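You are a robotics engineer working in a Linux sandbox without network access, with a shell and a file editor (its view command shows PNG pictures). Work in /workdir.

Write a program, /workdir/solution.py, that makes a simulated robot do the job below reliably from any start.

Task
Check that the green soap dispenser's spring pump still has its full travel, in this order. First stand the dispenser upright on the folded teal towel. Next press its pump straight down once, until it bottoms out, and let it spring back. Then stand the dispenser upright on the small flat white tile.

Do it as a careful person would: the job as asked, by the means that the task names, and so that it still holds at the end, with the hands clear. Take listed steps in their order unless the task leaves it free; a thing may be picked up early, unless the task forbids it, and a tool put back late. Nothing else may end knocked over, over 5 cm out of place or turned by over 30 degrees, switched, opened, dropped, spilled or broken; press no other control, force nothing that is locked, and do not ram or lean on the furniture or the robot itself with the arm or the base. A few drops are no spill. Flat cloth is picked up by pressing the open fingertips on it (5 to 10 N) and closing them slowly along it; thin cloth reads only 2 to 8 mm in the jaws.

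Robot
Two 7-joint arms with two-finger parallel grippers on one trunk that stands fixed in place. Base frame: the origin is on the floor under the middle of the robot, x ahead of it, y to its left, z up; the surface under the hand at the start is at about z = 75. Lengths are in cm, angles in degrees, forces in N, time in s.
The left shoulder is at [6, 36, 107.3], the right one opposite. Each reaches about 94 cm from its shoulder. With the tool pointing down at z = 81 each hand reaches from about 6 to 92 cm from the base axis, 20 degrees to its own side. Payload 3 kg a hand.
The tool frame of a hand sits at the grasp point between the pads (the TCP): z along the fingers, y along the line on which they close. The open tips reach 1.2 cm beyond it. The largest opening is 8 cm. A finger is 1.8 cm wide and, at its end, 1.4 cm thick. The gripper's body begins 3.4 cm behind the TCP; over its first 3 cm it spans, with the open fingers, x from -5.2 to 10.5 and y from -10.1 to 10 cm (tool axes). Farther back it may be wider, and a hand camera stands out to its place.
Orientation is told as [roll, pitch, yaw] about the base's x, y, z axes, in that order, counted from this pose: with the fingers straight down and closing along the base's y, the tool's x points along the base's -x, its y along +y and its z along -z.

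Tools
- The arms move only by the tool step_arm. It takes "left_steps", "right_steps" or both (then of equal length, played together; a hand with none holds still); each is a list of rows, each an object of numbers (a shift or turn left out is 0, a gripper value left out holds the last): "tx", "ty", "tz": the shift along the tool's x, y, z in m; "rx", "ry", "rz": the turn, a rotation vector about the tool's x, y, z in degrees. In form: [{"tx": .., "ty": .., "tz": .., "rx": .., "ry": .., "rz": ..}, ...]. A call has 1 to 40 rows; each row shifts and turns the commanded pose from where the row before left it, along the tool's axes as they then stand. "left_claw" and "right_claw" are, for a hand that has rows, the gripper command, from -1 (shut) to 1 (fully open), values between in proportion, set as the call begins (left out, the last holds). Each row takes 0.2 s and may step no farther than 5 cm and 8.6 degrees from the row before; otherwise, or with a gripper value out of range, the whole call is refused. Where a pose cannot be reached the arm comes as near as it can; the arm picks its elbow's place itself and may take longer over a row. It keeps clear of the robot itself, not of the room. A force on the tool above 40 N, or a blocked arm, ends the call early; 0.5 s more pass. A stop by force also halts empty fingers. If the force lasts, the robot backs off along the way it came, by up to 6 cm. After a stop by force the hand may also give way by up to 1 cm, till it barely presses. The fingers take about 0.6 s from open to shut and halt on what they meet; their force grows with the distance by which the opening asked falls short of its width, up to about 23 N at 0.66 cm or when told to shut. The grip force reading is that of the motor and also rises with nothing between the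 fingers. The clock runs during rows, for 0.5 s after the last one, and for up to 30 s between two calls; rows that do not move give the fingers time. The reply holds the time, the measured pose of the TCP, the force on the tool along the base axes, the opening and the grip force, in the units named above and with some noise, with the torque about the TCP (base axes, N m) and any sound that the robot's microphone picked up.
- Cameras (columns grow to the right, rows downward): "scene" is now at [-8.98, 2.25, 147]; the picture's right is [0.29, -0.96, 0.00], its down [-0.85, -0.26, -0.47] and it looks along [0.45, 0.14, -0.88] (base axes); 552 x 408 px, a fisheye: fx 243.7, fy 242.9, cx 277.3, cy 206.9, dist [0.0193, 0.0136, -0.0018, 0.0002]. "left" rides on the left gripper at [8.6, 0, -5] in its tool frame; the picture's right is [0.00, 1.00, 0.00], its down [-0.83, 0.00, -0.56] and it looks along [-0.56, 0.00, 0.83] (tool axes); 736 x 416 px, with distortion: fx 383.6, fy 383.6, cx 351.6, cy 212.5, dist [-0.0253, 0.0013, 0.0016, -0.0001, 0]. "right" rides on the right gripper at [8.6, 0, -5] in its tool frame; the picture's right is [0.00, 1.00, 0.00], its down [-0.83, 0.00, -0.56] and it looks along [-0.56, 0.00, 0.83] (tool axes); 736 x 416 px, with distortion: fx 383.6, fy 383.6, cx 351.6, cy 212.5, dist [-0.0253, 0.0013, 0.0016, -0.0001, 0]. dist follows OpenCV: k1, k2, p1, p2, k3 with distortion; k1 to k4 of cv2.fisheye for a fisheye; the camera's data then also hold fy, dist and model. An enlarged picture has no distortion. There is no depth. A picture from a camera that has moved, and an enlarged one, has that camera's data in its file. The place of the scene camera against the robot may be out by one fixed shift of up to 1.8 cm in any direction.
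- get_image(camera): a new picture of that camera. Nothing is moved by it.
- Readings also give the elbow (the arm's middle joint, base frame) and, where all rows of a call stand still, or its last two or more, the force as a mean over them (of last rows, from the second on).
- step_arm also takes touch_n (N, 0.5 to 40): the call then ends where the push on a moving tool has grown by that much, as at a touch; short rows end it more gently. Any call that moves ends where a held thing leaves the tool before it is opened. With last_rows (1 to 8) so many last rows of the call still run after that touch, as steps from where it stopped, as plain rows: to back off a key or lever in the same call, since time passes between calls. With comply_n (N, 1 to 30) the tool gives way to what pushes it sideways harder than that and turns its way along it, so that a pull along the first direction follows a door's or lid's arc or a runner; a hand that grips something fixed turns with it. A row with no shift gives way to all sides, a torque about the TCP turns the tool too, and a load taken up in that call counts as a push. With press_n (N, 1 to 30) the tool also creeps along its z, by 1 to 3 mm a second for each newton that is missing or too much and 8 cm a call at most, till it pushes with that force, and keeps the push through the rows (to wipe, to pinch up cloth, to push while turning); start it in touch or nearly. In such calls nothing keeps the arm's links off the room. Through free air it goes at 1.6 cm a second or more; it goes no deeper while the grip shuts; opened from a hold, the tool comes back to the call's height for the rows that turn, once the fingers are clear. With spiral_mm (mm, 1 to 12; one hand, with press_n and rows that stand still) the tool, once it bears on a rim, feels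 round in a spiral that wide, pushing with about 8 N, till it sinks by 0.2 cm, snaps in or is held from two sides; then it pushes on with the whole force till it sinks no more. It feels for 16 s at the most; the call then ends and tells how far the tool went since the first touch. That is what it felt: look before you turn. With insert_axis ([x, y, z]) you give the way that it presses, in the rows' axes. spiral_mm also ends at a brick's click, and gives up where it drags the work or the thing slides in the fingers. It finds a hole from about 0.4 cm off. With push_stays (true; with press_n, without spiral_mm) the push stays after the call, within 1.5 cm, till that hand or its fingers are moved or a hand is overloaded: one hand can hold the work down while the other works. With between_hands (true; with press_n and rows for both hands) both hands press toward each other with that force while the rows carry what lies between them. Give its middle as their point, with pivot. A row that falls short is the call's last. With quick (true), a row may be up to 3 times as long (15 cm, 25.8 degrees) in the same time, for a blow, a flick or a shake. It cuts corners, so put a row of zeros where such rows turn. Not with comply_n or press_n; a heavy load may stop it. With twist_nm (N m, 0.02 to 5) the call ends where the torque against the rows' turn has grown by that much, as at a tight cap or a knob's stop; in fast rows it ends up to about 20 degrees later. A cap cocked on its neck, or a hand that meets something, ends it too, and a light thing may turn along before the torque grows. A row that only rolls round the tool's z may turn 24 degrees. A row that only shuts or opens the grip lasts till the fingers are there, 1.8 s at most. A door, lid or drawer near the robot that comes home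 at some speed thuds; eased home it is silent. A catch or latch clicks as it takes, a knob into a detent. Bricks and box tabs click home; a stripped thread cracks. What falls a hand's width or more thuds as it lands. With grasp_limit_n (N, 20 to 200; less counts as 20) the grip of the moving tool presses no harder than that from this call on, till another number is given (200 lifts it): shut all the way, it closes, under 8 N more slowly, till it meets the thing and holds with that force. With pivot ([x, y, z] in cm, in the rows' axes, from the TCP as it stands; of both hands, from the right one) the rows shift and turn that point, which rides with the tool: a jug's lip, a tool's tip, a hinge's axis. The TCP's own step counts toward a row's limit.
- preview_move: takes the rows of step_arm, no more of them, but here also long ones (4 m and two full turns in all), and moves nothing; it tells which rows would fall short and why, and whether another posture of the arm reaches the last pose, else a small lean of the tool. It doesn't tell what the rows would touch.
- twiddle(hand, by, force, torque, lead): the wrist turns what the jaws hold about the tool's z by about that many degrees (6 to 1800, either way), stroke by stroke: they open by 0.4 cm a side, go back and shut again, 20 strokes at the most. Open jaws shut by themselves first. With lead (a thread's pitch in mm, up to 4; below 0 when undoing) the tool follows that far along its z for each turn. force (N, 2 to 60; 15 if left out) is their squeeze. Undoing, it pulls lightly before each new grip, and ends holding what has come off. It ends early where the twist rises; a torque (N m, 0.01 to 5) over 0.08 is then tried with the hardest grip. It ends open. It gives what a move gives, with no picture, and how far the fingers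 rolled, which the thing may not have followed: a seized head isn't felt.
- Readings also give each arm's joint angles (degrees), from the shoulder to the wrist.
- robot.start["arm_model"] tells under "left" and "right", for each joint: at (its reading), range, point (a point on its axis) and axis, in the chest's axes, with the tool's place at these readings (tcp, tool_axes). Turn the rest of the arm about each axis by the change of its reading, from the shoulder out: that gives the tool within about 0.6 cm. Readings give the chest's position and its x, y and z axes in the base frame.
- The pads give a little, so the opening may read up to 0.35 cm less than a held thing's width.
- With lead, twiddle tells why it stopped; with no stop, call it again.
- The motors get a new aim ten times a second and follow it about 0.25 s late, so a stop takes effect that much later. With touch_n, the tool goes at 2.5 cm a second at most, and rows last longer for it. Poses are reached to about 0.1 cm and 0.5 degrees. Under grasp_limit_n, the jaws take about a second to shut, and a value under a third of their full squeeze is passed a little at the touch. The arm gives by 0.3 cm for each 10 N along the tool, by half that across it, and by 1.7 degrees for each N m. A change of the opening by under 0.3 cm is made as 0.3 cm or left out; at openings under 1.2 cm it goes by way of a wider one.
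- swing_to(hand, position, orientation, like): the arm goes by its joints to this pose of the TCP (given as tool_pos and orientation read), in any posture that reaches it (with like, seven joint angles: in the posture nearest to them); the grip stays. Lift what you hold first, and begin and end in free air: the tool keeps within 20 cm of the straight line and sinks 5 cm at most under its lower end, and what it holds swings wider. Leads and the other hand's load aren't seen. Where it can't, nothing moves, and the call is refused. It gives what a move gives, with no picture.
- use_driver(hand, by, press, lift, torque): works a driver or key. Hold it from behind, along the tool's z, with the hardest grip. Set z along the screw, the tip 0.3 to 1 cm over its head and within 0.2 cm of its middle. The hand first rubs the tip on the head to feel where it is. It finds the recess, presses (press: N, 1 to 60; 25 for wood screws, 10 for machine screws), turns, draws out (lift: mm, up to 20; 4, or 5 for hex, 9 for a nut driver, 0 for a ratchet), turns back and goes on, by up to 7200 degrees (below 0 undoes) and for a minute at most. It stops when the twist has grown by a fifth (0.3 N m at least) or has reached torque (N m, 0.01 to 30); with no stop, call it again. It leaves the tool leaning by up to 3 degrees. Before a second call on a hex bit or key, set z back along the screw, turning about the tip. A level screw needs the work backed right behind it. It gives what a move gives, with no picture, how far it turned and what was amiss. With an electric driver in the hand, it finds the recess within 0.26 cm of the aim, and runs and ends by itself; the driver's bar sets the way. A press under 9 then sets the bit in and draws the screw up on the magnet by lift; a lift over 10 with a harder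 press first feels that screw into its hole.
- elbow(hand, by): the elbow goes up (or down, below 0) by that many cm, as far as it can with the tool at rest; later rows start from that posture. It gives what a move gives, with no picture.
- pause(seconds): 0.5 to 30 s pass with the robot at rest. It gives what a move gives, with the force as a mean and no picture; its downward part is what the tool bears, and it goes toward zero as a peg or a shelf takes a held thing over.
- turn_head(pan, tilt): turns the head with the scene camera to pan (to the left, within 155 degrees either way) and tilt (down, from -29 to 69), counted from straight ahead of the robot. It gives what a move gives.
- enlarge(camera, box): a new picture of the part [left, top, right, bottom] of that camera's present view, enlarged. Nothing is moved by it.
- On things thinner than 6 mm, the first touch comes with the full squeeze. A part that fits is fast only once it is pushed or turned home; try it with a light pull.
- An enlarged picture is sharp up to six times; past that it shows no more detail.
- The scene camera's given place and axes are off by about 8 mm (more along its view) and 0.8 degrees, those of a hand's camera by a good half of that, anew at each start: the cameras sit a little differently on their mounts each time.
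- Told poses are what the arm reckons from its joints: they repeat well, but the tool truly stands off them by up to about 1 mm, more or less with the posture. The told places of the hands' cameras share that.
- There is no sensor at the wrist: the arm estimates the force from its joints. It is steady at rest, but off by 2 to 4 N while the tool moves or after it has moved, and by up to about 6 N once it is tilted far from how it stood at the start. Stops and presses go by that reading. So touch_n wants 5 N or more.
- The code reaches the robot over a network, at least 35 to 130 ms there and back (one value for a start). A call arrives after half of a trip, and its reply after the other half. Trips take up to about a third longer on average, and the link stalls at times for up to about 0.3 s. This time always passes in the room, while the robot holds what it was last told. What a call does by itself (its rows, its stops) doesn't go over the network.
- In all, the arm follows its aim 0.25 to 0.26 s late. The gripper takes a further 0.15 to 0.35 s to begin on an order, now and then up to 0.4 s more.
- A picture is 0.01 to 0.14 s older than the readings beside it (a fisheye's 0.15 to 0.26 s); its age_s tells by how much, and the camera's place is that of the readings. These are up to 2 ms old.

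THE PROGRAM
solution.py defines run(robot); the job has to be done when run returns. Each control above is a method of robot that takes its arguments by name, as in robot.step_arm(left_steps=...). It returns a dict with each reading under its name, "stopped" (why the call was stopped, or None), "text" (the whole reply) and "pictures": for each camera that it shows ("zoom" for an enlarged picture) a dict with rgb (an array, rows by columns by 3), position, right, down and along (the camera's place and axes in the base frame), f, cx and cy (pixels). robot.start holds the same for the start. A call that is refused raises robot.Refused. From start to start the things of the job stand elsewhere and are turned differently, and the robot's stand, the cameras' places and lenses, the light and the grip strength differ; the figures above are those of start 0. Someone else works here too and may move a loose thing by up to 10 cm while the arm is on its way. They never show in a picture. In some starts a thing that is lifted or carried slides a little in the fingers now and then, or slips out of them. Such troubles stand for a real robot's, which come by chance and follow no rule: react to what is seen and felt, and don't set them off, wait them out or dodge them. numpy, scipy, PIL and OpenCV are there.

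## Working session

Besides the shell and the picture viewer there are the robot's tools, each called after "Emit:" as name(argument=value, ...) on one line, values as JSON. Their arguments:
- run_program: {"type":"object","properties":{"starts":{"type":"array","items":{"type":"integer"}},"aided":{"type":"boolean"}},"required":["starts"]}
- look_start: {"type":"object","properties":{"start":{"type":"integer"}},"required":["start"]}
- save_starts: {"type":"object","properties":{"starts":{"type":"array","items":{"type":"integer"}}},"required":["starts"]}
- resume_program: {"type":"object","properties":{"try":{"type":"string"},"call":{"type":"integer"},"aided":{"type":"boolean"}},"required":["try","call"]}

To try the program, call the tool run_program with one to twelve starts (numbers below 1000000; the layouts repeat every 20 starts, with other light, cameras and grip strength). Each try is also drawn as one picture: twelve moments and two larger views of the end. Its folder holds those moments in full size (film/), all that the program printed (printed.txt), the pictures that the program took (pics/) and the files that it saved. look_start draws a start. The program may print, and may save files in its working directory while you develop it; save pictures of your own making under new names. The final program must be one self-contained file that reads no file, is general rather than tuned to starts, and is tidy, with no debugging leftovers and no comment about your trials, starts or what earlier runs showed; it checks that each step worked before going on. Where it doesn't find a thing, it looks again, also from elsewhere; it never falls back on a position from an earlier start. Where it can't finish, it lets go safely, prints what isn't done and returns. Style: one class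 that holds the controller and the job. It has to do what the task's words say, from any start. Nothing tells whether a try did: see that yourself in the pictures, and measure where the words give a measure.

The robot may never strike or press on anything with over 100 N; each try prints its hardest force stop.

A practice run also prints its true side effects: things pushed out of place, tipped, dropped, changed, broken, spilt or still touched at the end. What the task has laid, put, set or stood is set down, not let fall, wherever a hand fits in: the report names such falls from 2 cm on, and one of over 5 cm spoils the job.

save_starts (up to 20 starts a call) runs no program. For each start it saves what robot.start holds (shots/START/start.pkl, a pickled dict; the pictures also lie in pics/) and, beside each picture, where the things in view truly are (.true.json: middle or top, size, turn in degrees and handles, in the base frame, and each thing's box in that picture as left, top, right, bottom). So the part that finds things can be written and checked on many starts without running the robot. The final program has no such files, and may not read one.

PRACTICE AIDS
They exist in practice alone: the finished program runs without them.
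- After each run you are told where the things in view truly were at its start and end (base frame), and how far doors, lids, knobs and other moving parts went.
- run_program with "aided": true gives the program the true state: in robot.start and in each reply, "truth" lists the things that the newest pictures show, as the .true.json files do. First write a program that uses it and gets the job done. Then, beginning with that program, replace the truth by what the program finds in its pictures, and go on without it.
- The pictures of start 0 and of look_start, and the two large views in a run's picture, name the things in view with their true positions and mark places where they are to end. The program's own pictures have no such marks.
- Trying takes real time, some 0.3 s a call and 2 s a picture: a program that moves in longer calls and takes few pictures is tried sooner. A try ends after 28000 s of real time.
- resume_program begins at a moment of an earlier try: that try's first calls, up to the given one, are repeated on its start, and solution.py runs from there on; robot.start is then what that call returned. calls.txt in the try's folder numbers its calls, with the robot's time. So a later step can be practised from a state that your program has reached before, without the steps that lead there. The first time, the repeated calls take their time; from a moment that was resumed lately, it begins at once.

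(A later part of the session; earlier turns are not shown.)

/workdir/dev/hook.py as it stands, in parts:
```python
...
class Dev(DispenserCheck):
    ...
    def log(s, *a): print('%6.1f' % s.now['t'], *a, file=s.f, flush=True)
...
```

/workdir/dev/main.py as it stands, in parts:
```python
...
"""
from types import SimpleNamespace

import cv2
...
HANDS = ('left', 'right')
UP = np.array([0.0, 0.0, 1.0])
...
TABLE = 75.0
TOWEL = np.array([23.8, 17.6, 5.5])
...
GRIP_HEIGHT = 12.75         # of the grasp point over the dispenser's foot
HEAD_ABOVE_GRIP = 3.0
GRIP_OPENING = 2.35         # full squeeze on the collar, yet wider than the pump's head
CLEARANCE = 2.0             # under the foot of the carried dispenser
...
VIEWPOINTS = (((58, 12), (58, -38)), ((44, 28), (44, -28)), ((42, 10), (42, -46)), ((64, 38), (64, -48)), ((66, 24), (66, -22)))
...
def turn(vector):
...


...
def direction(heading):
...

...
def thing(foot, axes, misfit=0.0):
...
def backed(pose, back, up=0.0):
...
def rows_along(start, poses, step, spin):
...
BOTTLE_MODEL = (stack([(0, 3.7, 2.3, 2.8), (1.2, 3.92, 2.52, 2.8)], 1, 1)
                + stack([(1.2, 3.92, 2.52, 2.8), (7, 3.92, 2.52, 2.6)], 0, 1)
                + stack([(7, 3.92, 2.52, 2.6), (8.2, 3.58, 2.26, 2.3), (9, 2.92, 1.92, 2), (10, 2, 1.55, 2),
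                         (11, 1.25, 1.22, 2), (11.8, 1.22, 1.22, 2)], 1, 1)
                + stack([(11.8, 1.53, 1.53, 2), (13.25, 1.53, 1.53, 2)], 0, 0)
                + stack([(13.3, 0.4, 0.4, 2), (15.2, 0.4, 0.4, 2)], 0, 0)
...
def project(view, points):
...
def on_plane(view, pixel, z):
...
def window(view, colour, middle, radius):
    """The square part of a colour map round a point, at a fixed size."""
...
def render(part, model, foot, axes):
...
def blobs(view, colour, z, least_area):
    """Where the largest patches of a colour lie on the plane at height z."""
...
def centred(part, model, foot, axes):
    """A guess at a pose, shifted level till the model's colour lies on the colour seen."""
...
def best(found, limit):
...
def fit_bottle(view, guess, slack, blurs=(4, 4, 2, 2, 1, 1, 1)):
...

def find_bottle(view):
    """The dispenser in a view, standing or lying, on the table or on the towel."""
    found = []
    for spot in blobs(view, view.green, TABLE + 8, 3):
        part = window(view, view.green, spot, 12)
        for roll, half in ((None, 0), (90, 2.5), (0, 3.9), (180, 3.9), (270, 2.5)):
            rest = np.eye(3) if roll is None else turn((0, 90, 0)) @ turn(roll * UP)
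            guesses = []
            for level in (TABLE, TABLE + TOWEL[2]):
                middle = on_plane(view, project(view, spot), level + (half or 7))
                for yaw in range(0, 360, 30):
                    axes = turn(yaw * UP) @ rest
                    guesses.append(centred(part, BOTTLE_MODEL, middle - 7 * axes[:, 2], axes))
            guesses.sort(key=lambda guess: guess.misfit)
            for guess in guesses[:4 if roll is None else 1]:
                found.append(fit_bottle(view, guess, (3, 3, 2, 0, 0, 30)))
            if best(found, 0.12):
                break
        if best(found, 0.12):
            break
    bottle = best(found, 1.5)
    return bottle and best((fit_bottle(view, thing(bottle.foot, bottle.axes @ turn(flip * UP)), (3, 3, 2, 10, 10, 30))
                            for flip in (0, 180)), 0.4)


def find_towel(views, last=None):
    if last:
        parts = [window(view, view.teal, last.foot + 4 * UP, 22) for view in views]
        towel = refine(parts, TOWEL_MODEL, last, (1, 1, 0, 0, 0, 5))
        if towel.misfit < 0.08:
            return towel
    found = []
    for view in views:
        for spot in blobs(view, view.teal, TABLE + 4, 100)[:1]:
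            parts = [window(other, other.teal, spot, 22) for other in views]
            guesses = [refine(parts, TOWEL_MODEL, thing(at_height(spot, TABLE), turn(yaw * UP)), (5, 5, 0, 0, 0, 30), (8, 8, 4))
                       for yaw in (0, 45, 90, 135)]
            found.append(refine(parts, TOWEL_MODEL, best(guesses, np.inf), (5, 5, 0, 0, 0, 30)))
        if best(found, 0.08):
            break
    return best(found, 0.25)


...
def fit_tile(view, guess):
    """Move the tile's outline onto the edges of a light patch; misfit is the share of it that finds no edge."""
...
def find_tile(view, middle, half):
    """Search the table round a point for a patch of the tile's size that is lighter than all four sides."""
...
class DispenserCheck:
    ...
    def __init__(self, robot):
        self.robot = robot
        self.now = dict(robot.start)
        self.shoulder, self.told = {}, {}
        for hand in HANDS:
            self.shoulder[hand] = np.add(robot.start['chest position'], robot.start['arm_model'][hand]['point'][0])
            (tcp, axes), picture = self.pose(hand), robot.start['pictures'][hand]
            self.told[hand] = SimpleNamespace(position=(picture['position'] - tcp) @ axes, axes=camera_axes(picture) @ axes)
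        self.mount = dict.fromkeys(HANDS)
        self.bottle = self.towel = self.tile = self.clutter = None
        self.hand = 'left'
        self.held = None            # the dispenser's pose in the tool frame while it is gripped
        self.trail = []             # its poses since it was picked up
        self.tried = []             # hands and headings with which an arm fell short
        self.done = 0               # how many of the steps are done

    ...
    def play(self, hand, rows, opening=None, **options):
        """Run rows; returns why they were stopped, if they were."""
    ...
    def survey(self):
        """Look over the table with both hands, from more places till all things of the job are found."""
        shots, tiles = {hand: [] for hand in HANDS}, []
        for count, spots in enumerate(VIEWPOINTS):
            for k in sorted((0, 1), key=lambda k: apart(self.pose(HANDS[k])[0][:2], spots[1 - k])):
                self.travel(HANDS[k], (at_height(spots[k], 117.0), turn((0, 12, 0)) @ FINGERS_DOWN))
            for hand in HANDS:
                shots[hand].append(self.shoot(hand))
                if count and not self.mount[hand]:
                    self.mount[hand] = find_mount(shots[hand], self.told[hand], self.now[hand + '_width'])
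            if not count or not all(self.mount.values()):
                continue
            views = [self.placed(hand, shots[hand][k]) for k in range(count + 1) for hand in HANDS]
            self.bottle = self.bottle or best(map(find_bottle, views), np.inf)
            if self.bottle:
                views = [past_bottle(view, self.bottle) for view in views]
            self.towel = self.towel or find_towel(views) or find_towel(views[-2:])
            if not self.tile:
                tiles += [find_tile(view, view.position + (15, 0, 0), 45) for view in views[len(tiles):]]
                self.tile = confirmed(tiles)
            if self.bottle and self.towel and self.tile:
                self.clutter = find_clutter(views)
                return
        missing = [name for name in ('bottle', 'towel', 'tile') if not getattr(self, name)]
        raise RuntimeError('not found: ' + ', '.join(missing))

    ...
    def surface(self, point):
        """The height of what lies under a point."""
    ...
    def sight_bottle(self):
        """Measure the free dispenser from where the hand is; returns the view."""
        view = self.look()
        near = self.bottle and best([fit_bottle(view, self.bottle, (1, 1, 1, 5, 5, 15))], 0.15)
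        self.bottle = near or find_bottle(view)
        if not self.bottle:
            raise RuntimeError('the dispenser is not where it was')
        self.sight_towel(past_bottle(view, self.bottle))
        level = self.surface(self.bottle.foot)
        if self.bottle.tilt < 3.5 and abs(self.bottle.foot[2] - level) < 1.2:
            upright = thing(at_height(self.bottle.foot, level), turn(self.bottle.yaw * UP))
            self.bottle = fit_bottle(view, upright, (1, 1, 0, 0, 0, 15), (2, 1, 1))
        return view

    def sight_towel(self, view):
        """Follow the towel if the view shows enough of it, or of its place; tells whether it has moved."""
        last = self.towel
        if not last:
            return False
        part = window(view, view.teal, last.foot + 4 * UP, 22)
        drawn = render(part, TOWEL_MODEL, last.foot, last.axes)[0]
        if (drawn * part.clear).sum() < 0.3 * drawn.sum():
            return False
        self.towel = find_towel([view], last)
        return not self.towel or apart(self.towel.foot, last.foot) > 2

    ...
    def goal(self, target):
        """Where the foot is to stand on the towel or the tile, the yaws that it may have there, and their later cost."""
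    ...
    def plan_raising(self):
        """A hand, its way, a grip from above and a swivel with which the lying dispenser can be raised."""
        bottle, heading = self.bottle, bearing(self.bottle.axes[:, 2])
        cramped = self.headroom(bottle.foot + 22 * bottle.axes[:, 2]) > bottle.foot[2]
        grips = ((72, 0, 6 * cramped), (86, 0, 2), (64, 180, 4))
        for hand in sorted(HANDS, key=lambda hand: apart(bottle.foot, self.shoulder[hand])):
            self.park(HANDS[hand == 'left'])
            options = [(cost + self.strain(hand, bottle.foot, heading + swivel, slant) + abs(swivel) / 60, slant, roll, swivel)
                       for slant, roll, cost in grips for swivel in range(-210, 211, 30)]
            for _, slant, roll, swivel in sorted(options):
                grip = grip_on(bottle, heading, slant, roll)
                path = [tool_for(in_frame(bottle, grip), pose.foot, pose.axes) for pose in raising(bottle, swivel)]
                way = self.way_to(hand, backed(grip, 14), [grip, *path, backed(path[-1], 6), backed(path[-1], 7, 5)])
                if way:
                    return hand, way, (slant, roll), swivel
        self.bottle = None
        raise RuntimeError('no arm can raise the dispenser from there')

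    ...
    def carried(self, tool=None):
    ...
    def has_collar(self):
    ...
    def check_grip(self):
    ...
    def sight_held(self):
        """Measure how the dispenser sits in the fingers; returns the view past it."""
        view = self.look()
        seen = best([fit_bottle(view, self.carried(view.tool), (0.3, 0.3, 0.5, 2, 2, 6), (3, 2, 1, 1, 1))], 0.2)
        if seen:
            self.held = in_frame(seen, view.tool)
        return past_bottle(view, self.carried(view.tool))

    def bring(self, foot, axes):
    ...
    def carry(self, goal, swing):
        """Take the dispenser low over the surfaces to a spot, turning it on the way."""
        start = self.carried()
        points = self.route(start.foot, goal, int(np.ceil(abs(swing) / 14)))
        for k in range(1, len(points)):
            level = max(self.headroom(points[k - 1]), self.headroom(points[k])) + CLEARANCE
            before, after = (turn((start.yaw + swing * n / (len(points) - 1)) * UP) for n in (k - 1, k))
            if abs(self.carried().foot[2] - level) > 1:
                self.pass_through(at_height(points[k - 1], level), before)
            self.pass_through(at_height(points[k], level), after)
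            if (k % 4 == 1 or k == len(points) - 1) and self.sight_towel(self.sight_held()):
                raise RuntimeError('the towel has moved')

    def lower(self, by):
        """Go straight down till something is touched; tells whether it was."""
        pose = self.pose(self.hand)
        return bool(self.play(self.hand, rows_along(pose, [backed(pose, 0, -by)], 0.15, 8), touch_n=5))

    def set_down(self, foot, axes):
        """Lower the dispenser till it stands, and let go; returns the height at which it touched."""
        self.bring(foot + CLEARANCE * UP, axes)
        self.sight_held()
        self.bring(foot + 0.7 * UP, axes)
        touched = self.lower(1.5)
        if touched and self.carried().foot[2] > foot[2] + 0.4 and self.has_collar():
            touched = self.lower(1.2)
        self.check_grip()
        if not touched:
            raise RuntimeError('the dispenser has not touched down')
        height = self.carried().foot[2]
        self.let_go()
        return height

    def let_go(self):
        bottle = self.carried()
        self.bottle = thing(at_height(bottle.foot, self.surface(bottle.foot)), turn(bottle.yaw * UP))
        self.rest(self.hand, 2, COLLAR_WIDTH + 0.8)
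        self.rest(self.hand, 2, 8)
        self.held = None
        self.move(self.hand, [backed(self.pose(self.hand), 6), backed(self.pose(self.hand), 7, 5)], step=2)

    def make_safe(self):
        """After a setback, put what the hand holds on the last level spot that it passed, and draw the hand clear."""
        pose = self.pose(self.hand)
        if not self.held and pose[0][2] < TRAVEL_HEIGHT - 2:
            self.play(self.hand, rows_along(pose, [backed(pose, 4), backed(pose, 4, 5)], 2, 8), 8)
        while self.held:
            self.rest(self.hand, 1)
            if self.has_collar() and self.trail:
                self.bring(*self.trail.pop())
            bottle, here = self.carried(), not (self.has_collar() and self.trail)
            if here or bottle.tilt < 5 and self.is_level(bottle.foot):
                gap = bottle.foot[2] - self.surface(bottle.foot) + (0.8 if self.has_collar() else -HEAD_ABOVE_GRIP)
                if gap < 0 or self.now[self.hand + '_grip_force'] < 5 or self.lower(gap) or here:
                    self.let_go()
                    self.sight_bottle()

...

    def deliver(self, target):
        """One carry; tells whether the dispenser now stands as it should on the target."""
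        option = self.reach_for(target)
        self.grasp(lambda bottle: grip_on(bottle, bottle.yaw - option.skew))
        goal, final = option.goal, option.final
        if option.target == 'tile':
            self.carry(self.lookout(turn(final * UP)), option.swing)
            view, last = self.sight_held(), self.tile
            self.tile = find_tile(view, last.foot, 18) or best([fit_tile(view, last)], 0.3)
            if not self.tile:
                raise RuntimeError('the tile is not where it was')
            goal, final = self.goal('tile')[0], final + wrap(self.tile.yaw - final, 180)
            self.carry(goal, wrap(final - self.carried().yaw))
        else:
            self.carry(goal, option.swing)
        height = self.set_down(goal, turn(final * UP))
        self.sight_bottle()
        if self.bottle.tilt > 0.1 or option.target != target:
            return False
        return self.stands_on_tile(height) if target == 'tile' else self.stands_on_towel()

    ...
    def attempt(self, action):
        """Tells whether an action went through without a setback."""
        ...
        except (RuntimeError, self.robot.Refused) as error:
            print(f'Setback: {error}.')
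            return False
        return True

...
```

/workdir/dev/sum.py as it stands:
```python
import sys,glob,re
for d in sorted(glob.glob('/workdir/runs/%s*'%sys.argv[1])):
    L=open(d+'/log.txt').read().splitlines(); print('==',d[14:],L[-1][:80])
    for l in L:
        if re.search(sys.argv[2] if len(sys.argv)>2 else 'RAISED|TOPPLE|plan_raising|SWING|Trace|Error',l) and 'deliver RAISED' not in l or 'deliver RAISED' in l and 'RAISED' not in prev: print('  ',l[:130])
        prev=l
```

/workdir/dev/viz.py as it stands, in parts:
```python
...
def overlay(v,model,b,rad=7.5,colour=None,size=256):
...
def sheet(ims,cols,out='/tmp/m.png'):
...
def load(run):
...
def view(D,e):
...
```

View /tmp/m.png

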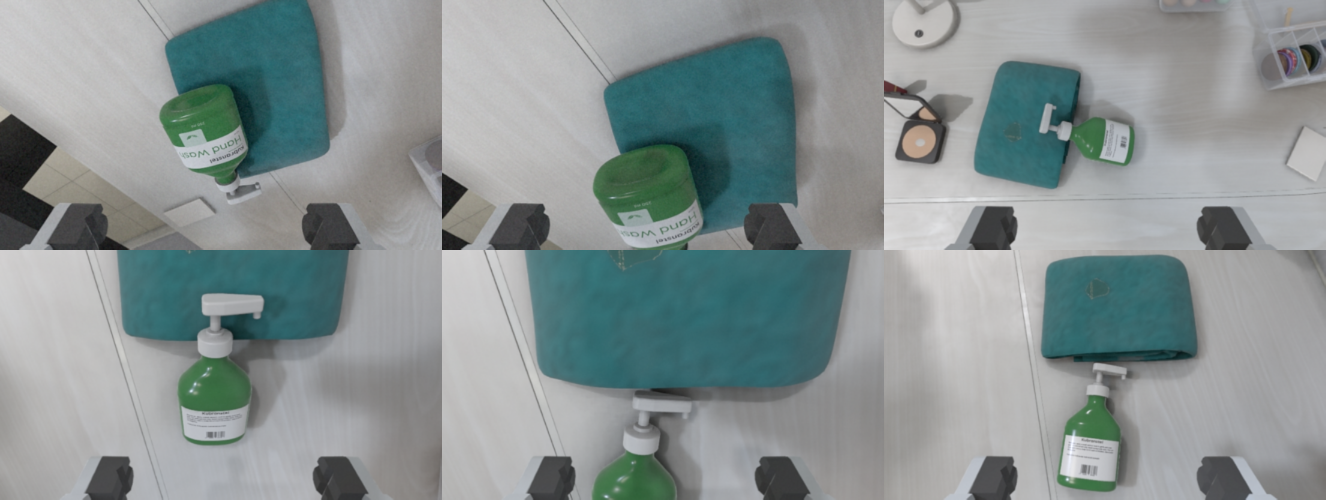

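```bash
cd /workdir && sed -n '/ 109.4/,/ 16[0-9]\./p' runs/016_start21/log.txt | cut -c1-175 | sed 's/W\[.*T\[[^]]*\] y[^ ]* m[^ ]*//' | head -24; cat > dev/ev5.py <<'E'
import sys,time; sys.path.insert(0,'dev')
from viz import *
from multiprocessing import Pool
def job(run):
    D=load(run); o=[]; n=0
    for i,e in enumerate(D['P']):
        t=e['truth'].get('soap dispenser'); p=e['truth'].get('soap dispenser pump')
        if not t or t['tilt']<20 or e['held'] or e['tag'] not in('sight_bottle','survey'): continue
        v=view(D,e); c=np.array(t['centre']); px=project(v,c)
        if not(0<px[0]<736 and 0<px[1]<416): continue
        n+=1
        if n>7: break
        t0=time.time(); b=find_bottle(v); a=np.array(p['centre'])-c; a/=np.linalg.norm(a)
        o.append('None' if not b else '%s%.1f/%.0f m%.2f'%(e['tag'][1],np.linalg.norm(b.foot+6.85*b.axes[:,2]-c),np.degrees(np.arccos(min(1,a@b.axes[:,2]))),b.misfit)+' %.0fs'%(time.time()-t0))
    return run+' '+' | '.join(o)
if __name__=='__main__':
    cv2.setNumThreads(1)
    with Pool(2) as p:
        for o in p.map(job,[r[5:] for pat in sys.argv[1:] for r in sorted(glob.glob('runs/'+pat))],1): print(o)
E
python dev/ev5.py '014*' '016*'
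```

```text
 109.4   STOP stopped in row 1 (right hand): the held thing left the tool; the comma [-1.2, -1.6, 1.5]
 109.4 deliver RAISED RuntimeError('the collar is not in the jaws') w 2.32 32.6
 115.0 sight_bottle  B[ 0.08 -0.09 -0.05] y0.1 m0.01 t0.0/0  cpu 0.2 
 115.0 make_safe None 8.0 0.2 [ 40  34  19  86 -51  91 -48] elb 129.1
 115.0 plan right skew -10 swing 35 cost 1.2 towel [ 74.99 -10.27  80.5 ] cpu 0.0
 116.5 sight_bottle  B[ 0.07 -0.11 -0.05] y0.9 m0.01 t0.0/0  cpu 0.2 
 118.0 sight_bottle  B[ 0.1  -0.07 -0.05] y-0.2 m0.00 t0.0/0  cpu 0.2 
 123.8 grasp None 3.02 34.7 [ 37  44  16  87 -50  85 -39] elb 124.69
 126.5 sight_held  B[ 0.13 -0.11  0.02] y0.2 m0.00 t0.0/0  hm0.00 3.02 34.8
 132.1 sight_held  B[-0.12 -0.05  1.17] y-0.0 m0.00 t0.0/0  hm0.02 2.98 33.1
 137.8 sight_held  B[-0.07 -0.14  1.74] y0.2 m0.00 t0.0/1  hm0.00 2.94 31.7
 140.1 sight_held  B[-0.06 -0.1   1.74] y-0.5 m0.00 t0.7/1  hm0.00 2.94 31.2
 141.1 sight_held  B[-0.06 -0.13  1.67] y0.0 m0.00 t0.9/1  hm0.00 2.94 31.6
 142.8 set_down RAISED RuntimeError('the right arm fell short') w 2.96 33.0
 142.8 deliver RAISED RuntimeError('the right arm fell short') w 2.96 33.0
 145.2 make_safe RAISED RuntimeError('the right arm fell short') w 2.96 32.2
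 149.6   STOP stopped in row 6 (right hand): the force on the tool changed by as muc [-0.1, -2.1, -2.3]
 154.0 sight_bottle  B[ 0.06 -0.02 -0.05] y-0.9 m0.01 t0.0/0  cpu 0.2 
 154.0 make_safe None 7.96 0.1 [ 21  21  15 101 -61  61 -72] elb 133.79
 154.0 plan right skew 10 swing 5 cost 2.0 towel [ 74.76 -10.66  80.5 ] cpu 0.0
 155.7 sight_bottle  B[ 0.08  0.02 -0.05] y0.9 m0.00 t0.0/0  cpu 0.2 
 157.2 sight_bottle  B[ 0.1   0.04 -0.05] y1.4 m0.00 t0.0/0  cpu 0.2 
 162.6 grasp None 3.02 34.8 [ 23  40  10  86 -60  69 -60] elb 126.3
014_start14 i0.3/8 m0.01 1s | i0.2/7 m0.00 1s | i0.1/7 m0.00 0s
014_start16 i0.5/6 m0.01 1s
014_start19 
014_start5 
014_start7 i0.5/7 m0.00 1s
014_start9 i0.2/7 m0.00 0s | i0.3/7 m0.02 1s | i25.1/90 m0.00 0s
016_start16 i0.4/6 m0.01 1s | i0.2/5 m0.01 1s | i8.0/83 m0.01 0s | i0.1/6 m0.01 0s | i0.2/6 m0.00 0s | i0.2/6 m0.01 1s
016_start21 
016_start23 i0.4/7 m0.00 1s | u0.1/8 m0.00 0s | u18.8/108 m0.02 0s | u0.3/6 m0.00 0s | u0.6/5 m0.00 1s | i0.2/7 m0.00 1s | u0.3/8 m0.00 1s
016_start24 i0.3/6 m0.01 0s | i0.3/7 m0.01 1s | i0.2/47 m0.09 1s
016_start31 i3.6/156 m0.26 1s | i0.2/7 m0.00 1s | i5.8/166 m0.03 0s | i6.0/161 m0.09 1s | i5.8/104 m0.03 1s | i0.2/6 m0.00 1s | i5.7/103 m0.03 0s
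016_start33 i0.5/6 m0.01 1s | i5.3/175 m0.03 1s | None
016_start37 i0.5/7 m0.01 1s | i0.3/7 m0.01 1s | i0.3/72 m0.03 1s | i0.1/79 m0.09 1s | u0.5/5 m0.01 1s | u0.8/24 m0.06 1s | u4.5/5 m0.01 1s
016_start7 
```

```bash
cd /workdir && cat > /tmp/a.py <<'E'
import sys; sys.path.insert(0,'dev')
from viz import *
ims=[]
D=load('016_start21')
for i,e in enumerate(D['P']):
    if 126<e['t']<141 and e['tag']=='sight_held':
        v=view(D,e); h=e['held']; b=thing(v.tool[0]+v.tool[1]@h.foot, v.tool[1]@h.axes)
        c=np.array(e['truth']['soap dispenser']['centre'])
        for sl in ((.3,.3,.5,2,2,6),(.3,.3,2,2,2,6)):
            f=fit_bottle(v,b,sl,(3,2,1,1,1)); print(e['t'],f.foot+6.85*f.axes[:,2]-c,f.misfit)
        im=cv2.resize(np.clip(np.abs(v.rgb)**.7*190,0,255).astype(np.uint8),(453,256))
        ims.append(np.hstack([im,overlay(v,BOTTLE_MODEL,b)]))
sheet(ims,1)
E
python /tmp/a.py
```

```text
126.5 [ 0.13 -0.03  0.03] 0.003582435390902481
126.5 [ 0.1  -0.03  0.28] 0.004039703625615558
132.1 [-0.09  0.05  1.19] 0.018160799239085458
132.1 [-0.06  0.05  0.96] 0.01759178532615716
137.8 [-0.11 -0.06  1.77] 0.0021565267623382036
137.8 [-0.09 -0.04  1.66] 0.002340631526386008
140.1 [-0.11 -0.03  1.72] 0.002465967854201065
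140.1 [-0.09 -0.03  1.52] 0.002030346508659866
```

View /tmp/m.png

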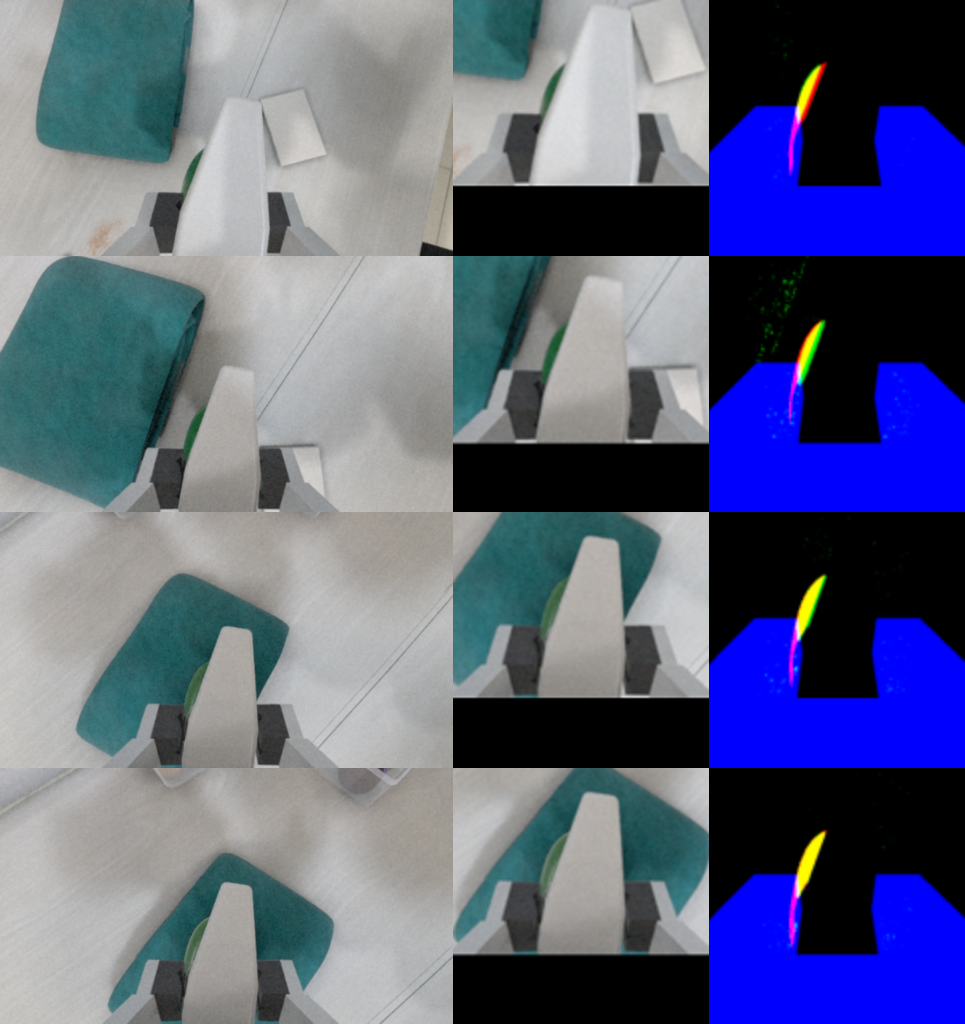

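```bash
cd /workdir && python - <<'E'
p='/workdir/dev/main.py'; s=open(p).read()
def rep(a,b):
    global s
    assert s.count(a)==1,(s.count(a),a)
    s=s.replace(a,b)
def between(a,b,new):
    global s
    i=s.index(a); j=s.index(b,i); s=s[:i]+new+s[j:]
between("def find_bottle(view):","def find_towel(",'''def in_full_view(view, bottle):
    part = window(view, view.green, bottle.foot + 6 * bottle.axes[:, 2], 10)
    drawn = cv2.dilate(render(part, BOTTLE_MODEL, bottle.foot, bottle.axes)[1], np.ones((9, 9)))
    return (drawn * part.clear).sum() > 0.96 * drawn.sum()


def find_bottle(view):
    """The dispenser in a view, standing or lying, on the table or on the towel."""
    found = []
    rests = ((np.eye(3), 7), (turn((0, 90, 0)) @ turn(90 * UP), 2.5), (turn((0, 90, 0)), 3.9))
    for spot, (rest, height) in product(blobs(view, view.green, TABLE + 8, 3), rests):
        part = window(view, view.green, spot, 13)
        guesses = []
        for level, yaw in product((TABLE, TABLE + TOWEL[2]), range(0, 360, 30)):
            axes = turn(yaw * UP) @ rest
            middle = on_plane(view, project(view, spot), level + height)
            guesses.append(centred(part, BOTTLE_MODEL, middle - 7 * axes[:, 2], axes))
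        for guess in sorted(guesses, key=lambda guess: guess.misfit)[:6]:
            bottle = fit_bottle(view, fit_bottle(view, guess, (3, 3, 2, 0, 0, 30)), (3, 3, 2, 10, 10, 30))
            if TABLE - 2 < bottle.foot[2] < TABLE + TOWEL[2] + 6:
                found.append(bottle)
        if best(found, 0.02):
            break
    bottle = best(found, 1.5)
    if not bottle or not in_full_view(view, bottle):
        return None
    return best((fit_bottle(view, thing(bottle.foot, bottle.axes @ turn(flip * UP)), (3, 3, 2, 10, 10, 30)) for flip in (0, 180)), 0.3)


''')
rep("from types import SimpleNamespace\n","from itertools import product\nfrom types import SimpleNamespace\n")
rep('''        near = self.bottle and best([fit_bottle(view, self.bottle, (1, 1, 1, 5, 5, 15))], 0.15)
        self.bottle = near or find_bottle(view)
''','''        near = self.bottle and fit_bottle(view, self.bottle, (1, 1, 1, 5, 5, 15))
        self.bottle = best([near], 0.04) or best([near, find_bottle(view)], 0.2)
''')
rep("        if (drawn * part.clear).sum() < 0.3 * drawn.sum():","        if (drawn * part.clear).sum() <= 0.3 * drawn.sum() or view.axes[2, 2] > -0.85:")
rep("(0.3, 0.3, 0.5, 2, 2, 6)","(0.3, 0.3, 0, 2, 2, 6)")
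rep("(64, 180, 4))","(64, 180, 4), (82, 180, 6))")
between("    def lower(self, by):","    def let_go(self):",'''    def lower(self, level):
        """Lower the foot toward a level till it bears on something; tells whether it does.

        A touch well above the level, as after a slide in the fingers, is felt for a second time.
        """
        for _ in range(4):
            pose, height = self.pose(self.hand), self.carried().foot[2]
            if not self.play(self.hand, rows_along(pose, [backed(pose, 0, level - 0.8 - height)], 0.15, 8), touch_n=5):
                return False
            if not level + 0.4 < self.carried().foot[2] < height - 0.2:
                break
        return True

    def set_down(self, foot, axes):
        """Lower the dispenser till it stands, and let go; returns the height at which it touched."""
        self.bring(foot + CLEARANCE * UP, axes)
        self.sight_held()
        self.bring(foot + CLEARANCE * UP, axes)
        touched = self.lower(foot[2])
        self.check_grip()
        if not touched:
            raise RuntimeError('the dispenser has not touched down')
        height = self.carried().foot[2]
        self.let_go()
        return height

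''')
rep('''                gap = bottle.foot[2] - self.surface(bottle.foot) + (0.8 if self.has_collar() else -HEAD_ABOVE_GRIP)
                if gap < 0 or self.now[self.hand + '_grip_force'] < 5 or self.lower(gap) or here:
''','''                level = self.surface(bottle.foot) + (0 if self.has_collar() else HEAD_ABOVE_GRIP)
                if bottle.foot[2] < level - 0.5 or self.now[self.hand + '_grip_force'] < 5 or self.lower(level) or here:
''')
rep("HEAD_ABOVE_GRIP = 3.0","HEAD_ABOVE_GRIP = 3.5")
rep('''        self.bring(foot + CLEARANCE * UP, axes)
        self.sight_held()
        self.bring(foot + CLEARANCE * UP, axes)
''','''        self.bring(foot + CLEARANCE * UP, axes)
''')
open(p,'w').write(s)
E
python dev/ev5.py '014*' '016*'
```

```text
014_start14 i0.3/8 m0.01 4s | i0.2/7 m0.00 4s | i0.2/7 m0.00 4s
014_start16 i0.6/6 m0.01 4s
014_start19 
014_start5 
014_start7 i0.5/8 m0.00 4s
014_start9 i0.2/7 m0.00 4s | i0.3/7 m0.02 5s | None
016_start16 i0.2/6 m0.00 4s | i0.1/5 m0.00 3s | None | i0.1/6 m0.01 3s | i0.2/6 m0.00 3s | None
016_start21 
016_start23 i0.3/7 m0.00 3s | u0.2/8 m0.00 3s | None | u0.3/6 m0.00 4s | u0.6/5 m0.00 4s | i0.2/7 m0.00 3s | u0.2/8 m0.00 3s
016_start24 i0.4/7 m0.01 4s | i0.3/7 m0.01 3s | None
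016_start31 i0.2/6 m0.01 4s | i0.2/7 m0.00 4s | None | i0.2/6 m0.00 4s | None | i0.2/6 m0.00 4s | None
016_start33 i0.5/6 m0.00 3s | i0.4/7 m0.00 4s | None
016_start37 i0.5/7 m0.00 3s | i0.3/6 m0.01 3s | None | i0.2/6 m0.00 5s | u0.4/5 m0.01 3s | u0.7/7 m0.01 2s | None
016_start7 
```

```bash
cd /workdir && python - <<'E'
p='/workdir/dev/main.py'; s=open(p).read()
a="            if not level + 0.4 < self.carried().foot[2] < height - 0.2:"
assert a in s
s=s.replace(a,"            if not (self.has_collar() and level + 0.4 < self.carried().foot[2] < height - 0.2):")
open(p,'w').write(s)
E
cat > dev/moved.py <<'E'
def _shift(s, name):
    if not hasattr(s, 'rng'): s.rng = np.random.default_rng(int(s.robot.start['left_tool_pos'][0] * 100 + s.robot.start['left_tool_pos'][1] * 1e4))
    if name in s.__dict__.setdefault('shifted', []): return
    s.shifted.append(name); x = getattr(s, name); d = s.rng.uniform(4, 10) * direction(s.rng.uniform(0, 360))
    setattr(s, name, thing(x.foot + d, turn(s.rng.uniform(-30, 30) * UP) @ x.axes)); s.log('MOVED', name, d)
_in, _rf, _pp = Dev.inspect, Dev.reach_for, Dev.press_pump
def _inspect(s):
    _in(s); _shift(s, 'bottle'); _shift(s, 'tile')
def _reach(s, target):
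    o = _rf(s, target)
    if 'towel' not in s.shifted and o.target == 'towel':
        _shift(s, 'towel'); o.goal = s.goal('towel')[0]
    return o
Dev.inspect, Dev.reach_for = _inspect, _reach
E
cat dev/main.py dev/hook.py dev/moved.py > solution.py
```

```text
(no output)
```

Emit:
run_program(starts=[41,44,47,49,51,55], aided=true)

```text
start 41: the program ran to its end; ended at 156 s after 133 calls; force stops 0; side effects: none; picture: runs/017_start41/film.png
truly, at the start (base frame, cm): soap dispenser middle [47.3, 23.5, 81.8], turned 70.0 degrees; folded hand towel middle [74.9, -10.4, 77.7], turned 107.0 degrees; soap dispenser pump middle [47.0, 22.6, 90.8], slid to -0.0 (shut 0.0, open 1.3); swatch tile middle [51.6, -11.8, 75.3], turned -53.0 degrees; powder compact lid middle [68.0, 21.2, 79.9], turned to 110.0 degrees (shut 0.0, open 125.0); lid middle [75.5, 46.5, 79.8], turned -70.0 degrees; lipstick cap middle [80.0, 36.0, 80.1], turned -89.0 degrees; powder compact middle [62.4, 22.0, 75.6], turned -98.0 degrees; face cream jar middle [75.5, 46.5, 77.5], turned -70.0 degrees; lipstick middle [80.0, 36.0, 78.3], turned -89.0 degrees; lid middle [70.0, 68.5, 87.7], turned -78.0 degrees; mirror head middle [98.2, 33.0, 96.0], turned to 0.0 degrees (shut 0.0, open 50.0); rinsing dish middle [67.5, 58.0, 77.3], turned -90.0 degrees; locking flap middle [96.3, -26.8, 89.3], turned to -0.0 degrees (shut 0.0, open 100.0)
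truly, at the end (base frame, cm): soap dispenser middle [51.7, -12.1, 82.5], turned 127.0 degrees; folded hand towel middle [74.9, -10.4, 77.7], turned 107.0 degrees; soap dispenser pump middle [52.3, -12.9, 91.4], slid to -0.0 (shut 0.0, open 1.3); swatch tile middle [51.6, -11.8, 75.3], turned -53.0 degrees
truly, parts that move: soap dispenser pump slides from 0 (shut) to 13 (open) mm: -0 at the start, -0 to 13 on the way, -0 at the end; powder compact lid turns from 0 (shut) to 125 (open) degrees: 110 at the start, 110 to 110 on the way, 110 at the end; mirror head turns from 0 (shut) to 50 (open) degrees: 0 at the start, 0 to 0 on the way, 0 at the end; locking flap turns from 0 (shut) to 100 (open) degrees: -0 at the start, -0 to -0 on the way, -0 at the end; top left desk drawer slides from 0 (shut) to 380 (open) mm: 0 at the start, 0 to 0 on the way, 0 at the end; mirror light button slides from 0 (shut) to 2 (open) mm: -0 at the start, -0 to -0 on the way, -0 at the end
Setback: the left arm was stopped: stopped in row 2 (left hand): the held thing left the tool; the commanded pose is now the measured one.
The pump bottomed out 1.2 cm down (full travel: 1.3 cm) and sprang back.
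All steps are done.

start 44: the program ran to its end; ended at 174 s after 143 calls; force stops 0; side effects: none; picture: runs/017_start44/film.png
truly, at the start (base frame, cm): soap dispenser middle [47.0, 0.7, 81.8], turned -110.0 degrees; folded hand towel middle [65.1, -20.6, 77.7], turned 108.0 degrees; soap dispenser pump middle [47.3, 1.6, 90.8], slid to -0.0 (shut 0.0, open 1.3); swatch tile middle [45.1, -55.0, 75.3], turned 8.0 degrees
truly, at the end (base frame, cm): soap dispenser middle [45.1, -55.2, 82.5], turned 7.0 degrees; folded hand towel middle [65.1, -20.6, 77.7], turned 108.0 degrees; soap dispenser pump middle [44.1, -55.3, 91.4], slid to -0.0 (shut 0.0, open 1.3); swatch tile middle [45.1, -55.0, 75.3], turned 8.0 degrees
truly, parts that move: soap dispenser pump slides from 0 (shut) to 13 (open) mm: -0 at the start, -0 to 13 on the way, -0 at the end; powder compact lid turns from 0 (shut) to 125 (open) degrees: 110 at the start, 110 to 110 on the way, 110 at the end
Setback: the towel has moved.
The pump bottomed out 1.2 cm down (full travel: 1.3 cm) and sprang back.
All steps are done.

start 47: the program ran to its end; ended at 200 s after 160 calls; force stops 1, the hardest at 40 N; side effects: none; picture: runs/017_start47/film.png
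truly, at the start (base frame, cm): soap dispenser middle [65.0, 25.2, 81.8], turned 115.0 degrees; folded hand towel middle [59.1, -13.7, 77.7], turned -41.0 degrees; soap dispenser pump middle [65.4, 24.3, 90.8], slid to -0.0 (shut 0.0, open 1.3); swatch tile middle [61.0, -44.9, 75.3], turned 38.0 degrees; powder compact lid middle [80.6, 19.0, 79.9], turned to 110.0 degrees (shut 0.0, open 125.0); powder compact middle [75.0, 19.8, 75.6], turned -98.0 degrees; stained powder puff middle [88.1, -34.3, 77.9]; powder puff middle [88.2, -35.5, 77.8]
truly, at the end (base frame, cm): soap dispenser middle [61.0, -45.1, 82.5], turned 37.0 degrees; folded hand towel middle [59.1, -13.7, 77.7], turned -41.0 degrees; soap dispenser pump middle [60.2, -45.7, 91.4], slid to -0.0 (shut 0.0, open 1.3); swatch tile middle [61.0, -44.9, 75.3], turned 38.0 degrees
truly, parts that move: soap dispenser pump slides from 0 (shut) to 13 (open) mm: -0 at the start, -0 to 13 on the way, -0 at the end; powder compact lid turns from 0 (shut) to 125 (open) degrees: 110 at the start, 110 to 110 on the way, 110 at the end; mirror head turns from 0 (shut) to 50 (open) degrees: 0 at the start, 0 to 0 on the way, 0 at the end; mirror light button slides from 0 (shut) to 2 (open) mm: -0 at the start, -0 to -0 on the way, -0 at the end; top left desk drawer slides from 0 (shut) to 380 (open) mm: 0 at the start, 0 to 0 on the way, 0 at the end
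Setback: the left arm was stopped: stopped in row 2 (left hand): the force on the tool passed its limit at 40 N (the readings are from after the stop); the commanded pose is now the measured one.
Setback: the left arm was stopped: stopped in row 2 (left hand): the held thing left the tool; the commanded pose is now the measured one.
Setback: the towel has moved.
The pump bottomed out 1.2 cm down (full travel: 1.3 cm) and sprang back.
All steps are done.

start 49: the program ran to its end; ended at 151 s after 141 calls; force stops 0; side effects: none; picture: runs/017_start49/film.png
truly, at the start (base frame, cm): soap dispenser middle [50.5, 9.4, 81.8], turned 167.0 degrees; folded hand towel middle [74.2, -1.2, 77.7], turned -68.0 degrees; soap dispenser pump middle [51.5, 9.2, 90.8], slid to -0.0 (shut 0.0, open 1.3); swatch tile middle [49.8, -51.4, 75.3], turned -152.0 degrees; powder compact lid middle [72.7, 26.2, 79.9], turned to 110.0 degrees (shut 0.0, open 125.0)
truly, at the end (base frame, cm): soap dispenser middle [49.8, -51.6, 82.5], turned 29.0 degrees; folded hand towel middle [76.6, -2.4, 77.7], turned -71.0 degrees; soap dispenser pump middle [48.9, -52.1, 91.4], slid to -0.0 (shut 0.0, open 1.3); swatch tile middle [49.8, -51.4, 75.3], turned -152.0 degrees
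truly, parts that move: soap dispenser pump slides from 0 (shut) to 13 (open) mm: -0 at the start, -0 to 13 on the way, -0 at the end; powder compact lid turns from 0 (shut) to 125 (open) degrees: 110 at the start, 110 to 110 on the way, 110 at the end
Setback: the towel has moved.
The pump bottomed out 1.1 cm down (full travel: 1.3 cm) and sprang back.
All steps are done.

start 51: the program ran to its end; ended at 333 s after 307 calls; force stops 0; side effects: none; picture: runs/017_start51/film.png
truly, at the start (base frame, cm): soap dispenser middle [51.4, 19.0, 81.8], turned -118.0 degrees; folded hand towel middle [73.2, -11.2, 77.7], turned 78.0 degrees; soap dispenser pump middle [51.9, 19.9, 90.8], slid to -0.0 (shut 0.0, open 1.3); swatch tile middle [49.8, -26.8, 75.3], turned -3.0 degrees; powder compact lid middle [70.8, 26.2, 79.9], turned to 110.1 degrees (shut 0.0, open 125.0); powder compact middle [65.2, 27.0, 75.6], turned -98.0 degrees
truly, at the end (base frame, cm): soap dispenser middle [49.8, -26.9, 82.5], turned -3.0 degrees; folded hand towel middle [73.5, -11.4, 77.7], turned 77.0 degrees; soap dispenser pump middle [48.8, -26.8, 91.4], slid to -0.0 (shut 0.0, open 1.3); swatch tile middle [49.7, -27.0, 75.3], turned -4.0 degrees
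truly, parts that move: soap dispenser pump slides from 0 (shut) to 13 (open) mm: -0 at the start, -0 to 13 on the way, -0 at the end; powder compact lid turns from 0 (shut) to 125 (open) degrees: 110.1 at the start, 110.1 to 110.1 on the way, 110.1 at the end
Setback: the towel has moved.
Setback: the left arm was stopped: stopped in row 5 (left hand): the held thing left the tool; the commanded pose is now the measured one.
The pump bottomed out 1.2 cm down (full travel: 1.3 cm) and sprang back.
Setback: the tile is not where it was.
Setback: not found: tile.
Setback: not found: tile.
Setback: not found: tile.
Setback: not found: tile.
All steps are done.

start 55: the program ran to its end; ended at 184 s after 154 calls; force stops 0; side effects: none; picture: runs/017_start55/film.png
truly, at the start (base frame, cm): soap dispenser middle [52.5, -6.5, 81.8], turned 0.0 degrees; folded hand towel middle [73.2, 2.8, 77.7], turned 135.0 degrees; soap dispenser pump middle [51.5, -6.5, 90.8], slid to -0.0 (shut 0.0, open 1.3); swatch tile middle [56.9, -30.6, 75.3], turned -151.0 degrees; powder compact lid middle [70.8, 26.2, 79.9], turned to 110.0 degrees (shut 0.0, open 125.0)
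truly, at the end (base frame, cm): soap dispenser middle [56.9, -30.8, 82.5], turned 30.0 degrees; folded hand towel middle [73.2, 2.8, 77.7], turned 135.0 degrees; soap dispenser pump middle [56.0, -31.3, 91.4], slid to -0.0 (shut 0.0, open 1.3); swatch tile middle [56.9, -30.6, 75.3], turned -151.0 degrees
truly, parts that move: soap dispenser pump slides from 0 (shut) to 13 (open) mm: -0 at the start, -0 to 13 on the way, -0 at the end; powder compact lid turns from 0 (shut) to 125 (open) degrees: 110 at the start, 110 to 110 on the way, 110 at the end; mirror head turns from 0 (shut) to 50 (open) degrees: 0 at the start, 0 to 0 on the way, 0 at the end; carry handle turns from 0 (shut) to 90 (open) degrees: 41.6 at the start, 41.6 to 41.6 on the way, 41.6 at the end; puff case lid turns from 0 (shut) to 184 (open) degrees: 184 at the start, 184 to 184 on the way, 184 at the end; left clasp turns from 0 (shut) to 100 (open) degrees: 75 at the start, 75 to 75 on the way, 75 at the end
Setback: the dispenser is not where it was.
The pump bottomed out 1.2 cm down (full travel: 1.3 cm) and sprang back.
All steps are done.
```

```bash
cd /workdir && python dev/sum.py 017 'RAISED|MOVED|SWING|Trace|Error|survey' | cut -c1-100
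```

```text
== 017_start41  156.3 END [ 0.1 -0.3  7.2] yaw 0.0 tilt 0
      9.9 survey  B[ 0.05 -0.17  0.14] y-0.9 m0.00 t0.1/0 W[-0.04 -0.16  0.  ] y-1.3 m0.03 T[-0.03 -
     22.6 MOVED bottle [0.61 8.05 0.  ]
     22.6 MOVED tile [-1.77  8.11  0.  ]
     32.7 MOVED towel [-4.59 -7.42  0.  ]
     44.6 deliver RAISED RuntimeError('the left arm was stopped: stopped in row 2 (left hand): the h
== 017_start44  174.1 END [ 0.  -0.2  7.2] yaw -1.0 tilt 0
     22.7 survey  B[ 0.2  -0.06 -0.54] y1.3 m0.00 t0.9/0 W[-0.07 -0.45  0.  ] y-0.9 m0.02 T[-0.3  -0
     29.8 MOVED bottle [-2.57 -6.74  0.  ]
     29.8 MOVED tile [-0.71  4.04  0.  ]
     37.3 MOVED towel [-0.91  4.99  0.  ]
     51.2 deliver RAISED RuntimeError('the towel has moved') w 3.06 24.5
== 017_start47  200.2 END [ 0.  -0.2  7.2] yaw -1.0 tilt 0
      8.8 survey  B[-0.21 -0.11 -0.11] y178.0 m0.01 t0.3/0 W[-0.27  0.14  0.  ] y-0.1 m0.04 T[-0.2  
     23.5 MOVED bottle [ 4.56 -5.39  0.  ]
     23.5 MOVED tile [-3.5   9.29  0.  ]
     35.0 MOVED towel [ 4.26 -4.28  0.  ]
     43.2 deliver RAISED RuntimeError('the left arm was stopped: stopped in row 2 (left hand): the f
     59.0 deliver RAISED RuntimeError('the left arm was stopped: stopped in row 2 (left hand): the h
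     85.3 deliver RAISED RuntimeError('the towel has moved') w 3.02 41.8
== 017_start49  150.9 END [ 0.  -0.2  7.2] yaw 1.0 tilt 0
      8.4 survey  B[ 0.3   0.42 -0.35] y178.2 m0.00 t0.3/0 W[0.51 0.39 0.  ] y-0.1 m0.04 T[0.08 0.03
     21.0 MOVED bottle [-4.99 -1.44  0.  ]
     21.0 MOVED tile [-5.01  1.19  0.  ]
     35.2 MOVED towel [7.62 4.15 0.  ]
     47.5 deliver RAISED RuntimeError('the towel has moved') w 3.04 32.7
== 017_start51  333.2 END [0.1 0.1 7.2] yaw 1.0 tilt 0
      8.9 survey  B[-0.15 -0.09  0.24] y179.4 m0.00 t0.4/0 W[-0.06 -0.16  0.  ] y-0.7 m0.02 T[-0.34 
     22.7 MOVED bottle [-2.65 -5.19  0.  ]
     22.7 MOVED tile [-5.88 -5.2   0.  ]
     30.8 MOVED towel [ 4.05 -8.02  0.  ]
     47.3 deliver RAISED RuntimeError('the towel has moved') w 3.04 44.7
     68.3 deliver RAISED RuntimeError('the left arm was stopped: stopped in row 5 (left hand): the h
    158.2 deliver RAISED RuntimeError('the tile is not where it was') w 3.04 43.9
    199.2 survey RAISED RuntimeError('not found: tile') w 7.94 0.2
    227.6 survey RAISED RuntimeError('not found: tile') w 7.94 0.0
    255.6 survey RAISED RuntimeError('not found: tile') w 7.94 0.0
    284.1 survey RAISED RuntimeError('not found: tile') w 7.94 0.1
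    293.9 survey  B[-0.2   0.04 -0.05] y-0.8 m0.01 t0.0/0 W[-0.01 -0.47  0.  ] y0.5 m0.00 T[-0.33  0
== 017_start55  184.1 END [ 0.  -0.2  7.2] yaw 1.0 tilt 0
      8.0 survey  B[-0.32  0.08  0.01] y-2.2 m0.00 t1.0/0 W[-0.05  0.06  0.  ] y-0.4 m0.01 T[-0.45  
     20.0 MOVED bottle [-5.03 -8.34  0.  ]
     20.0 MOVED tile [ 1.77 -5.32  0.  ]
     24.3 sight_bottle RAISED RuntimeError('the dispenser is not where it was') w 7.99 0.0
     37.5 survey  B[-0.29  0.16 -0.09] y177.7 m0.00 t1.1/0 W[-0.05  0.06  0.  ] y-0.4 m0.01 T[ 1.32 
     52.4 MOVED towel [-3.81 -2.26  0.  ]
```

```bash
cd /workdir && python - <<'E'
p='/workdir/dev/main.py'; s=open(p).read()
def rep(a,b):
    global s
    assert s.count(a)==1,(s.count(a),a)
    s=s.replace(a,b)
rep("        if (drawn * part.clear).sum() <= 0.3 * drawn.sum() or view.axes[2, 2] > -0.85:\n            return False\n",
"""        shown, amiss = ((image * part.clear).sum() / max(drawn.sum(), 1) for image in (drawn, np.abs(part.seen - drawn) > 0.7))
        if shown < 0.3 and amiss < 0.06 or view.axes[2, 2] > -0.85:
            return False
""")
rep("(k % 4 == 1 or k == len(points) - 1)","(k % 2 or k == len(points) - 1)")
rep('''            view, last = self.sight_held(), self.tile
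            self.tile = find_tile(view, last.foot, 18) or best([fit_tile(view, last)], 0.3)
            if not self.tile:
                raise RuntimeError('the tile is not where it was')
''','''            self.sight_tile()
''')
rep('''    def deliver(self, target):''','''    def sight_tile(self):
        """Measure the tile past the held dispenser, going back the way that it came while the tile does not show."""
        last = self.tile
        while self.trail:
            view = self.sight_held()
            self.tile = find_tile(view, last.foot, 18) or best([fit_tile(view, last)], 0.3)
            if self.tile:
                return
            self.bring(*self.trail.pop())
        raise RuntimeError('the tile is not where it was')

    def deliver(self, target):''')
rep('''        shots, tiles = {hand: [] for hand in HANDS}, []
        for count, spots in enumerate(VIEWPOINTS):
''','''        shots, tiles = {hand: [] for hand in HANDS}, []
        for count, spots in enumerate(VIEWPOINTS + 5 * min(self.setbacks, 1) * direction(137.0 * self.setbacks)[:2]):
''')
rep("        self.done = 0 ","        self.setbacks = 0\n        self.done = 0 ")
rep("            print(f'Setback: {error}.')\n","            print(f'Setback: {error}.')\n            self.setbacks += 1\n")
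open(p,'w').write(s)
E
cat dev/main.py dev/hook.py > solution.py
```

```text
(no output)
```

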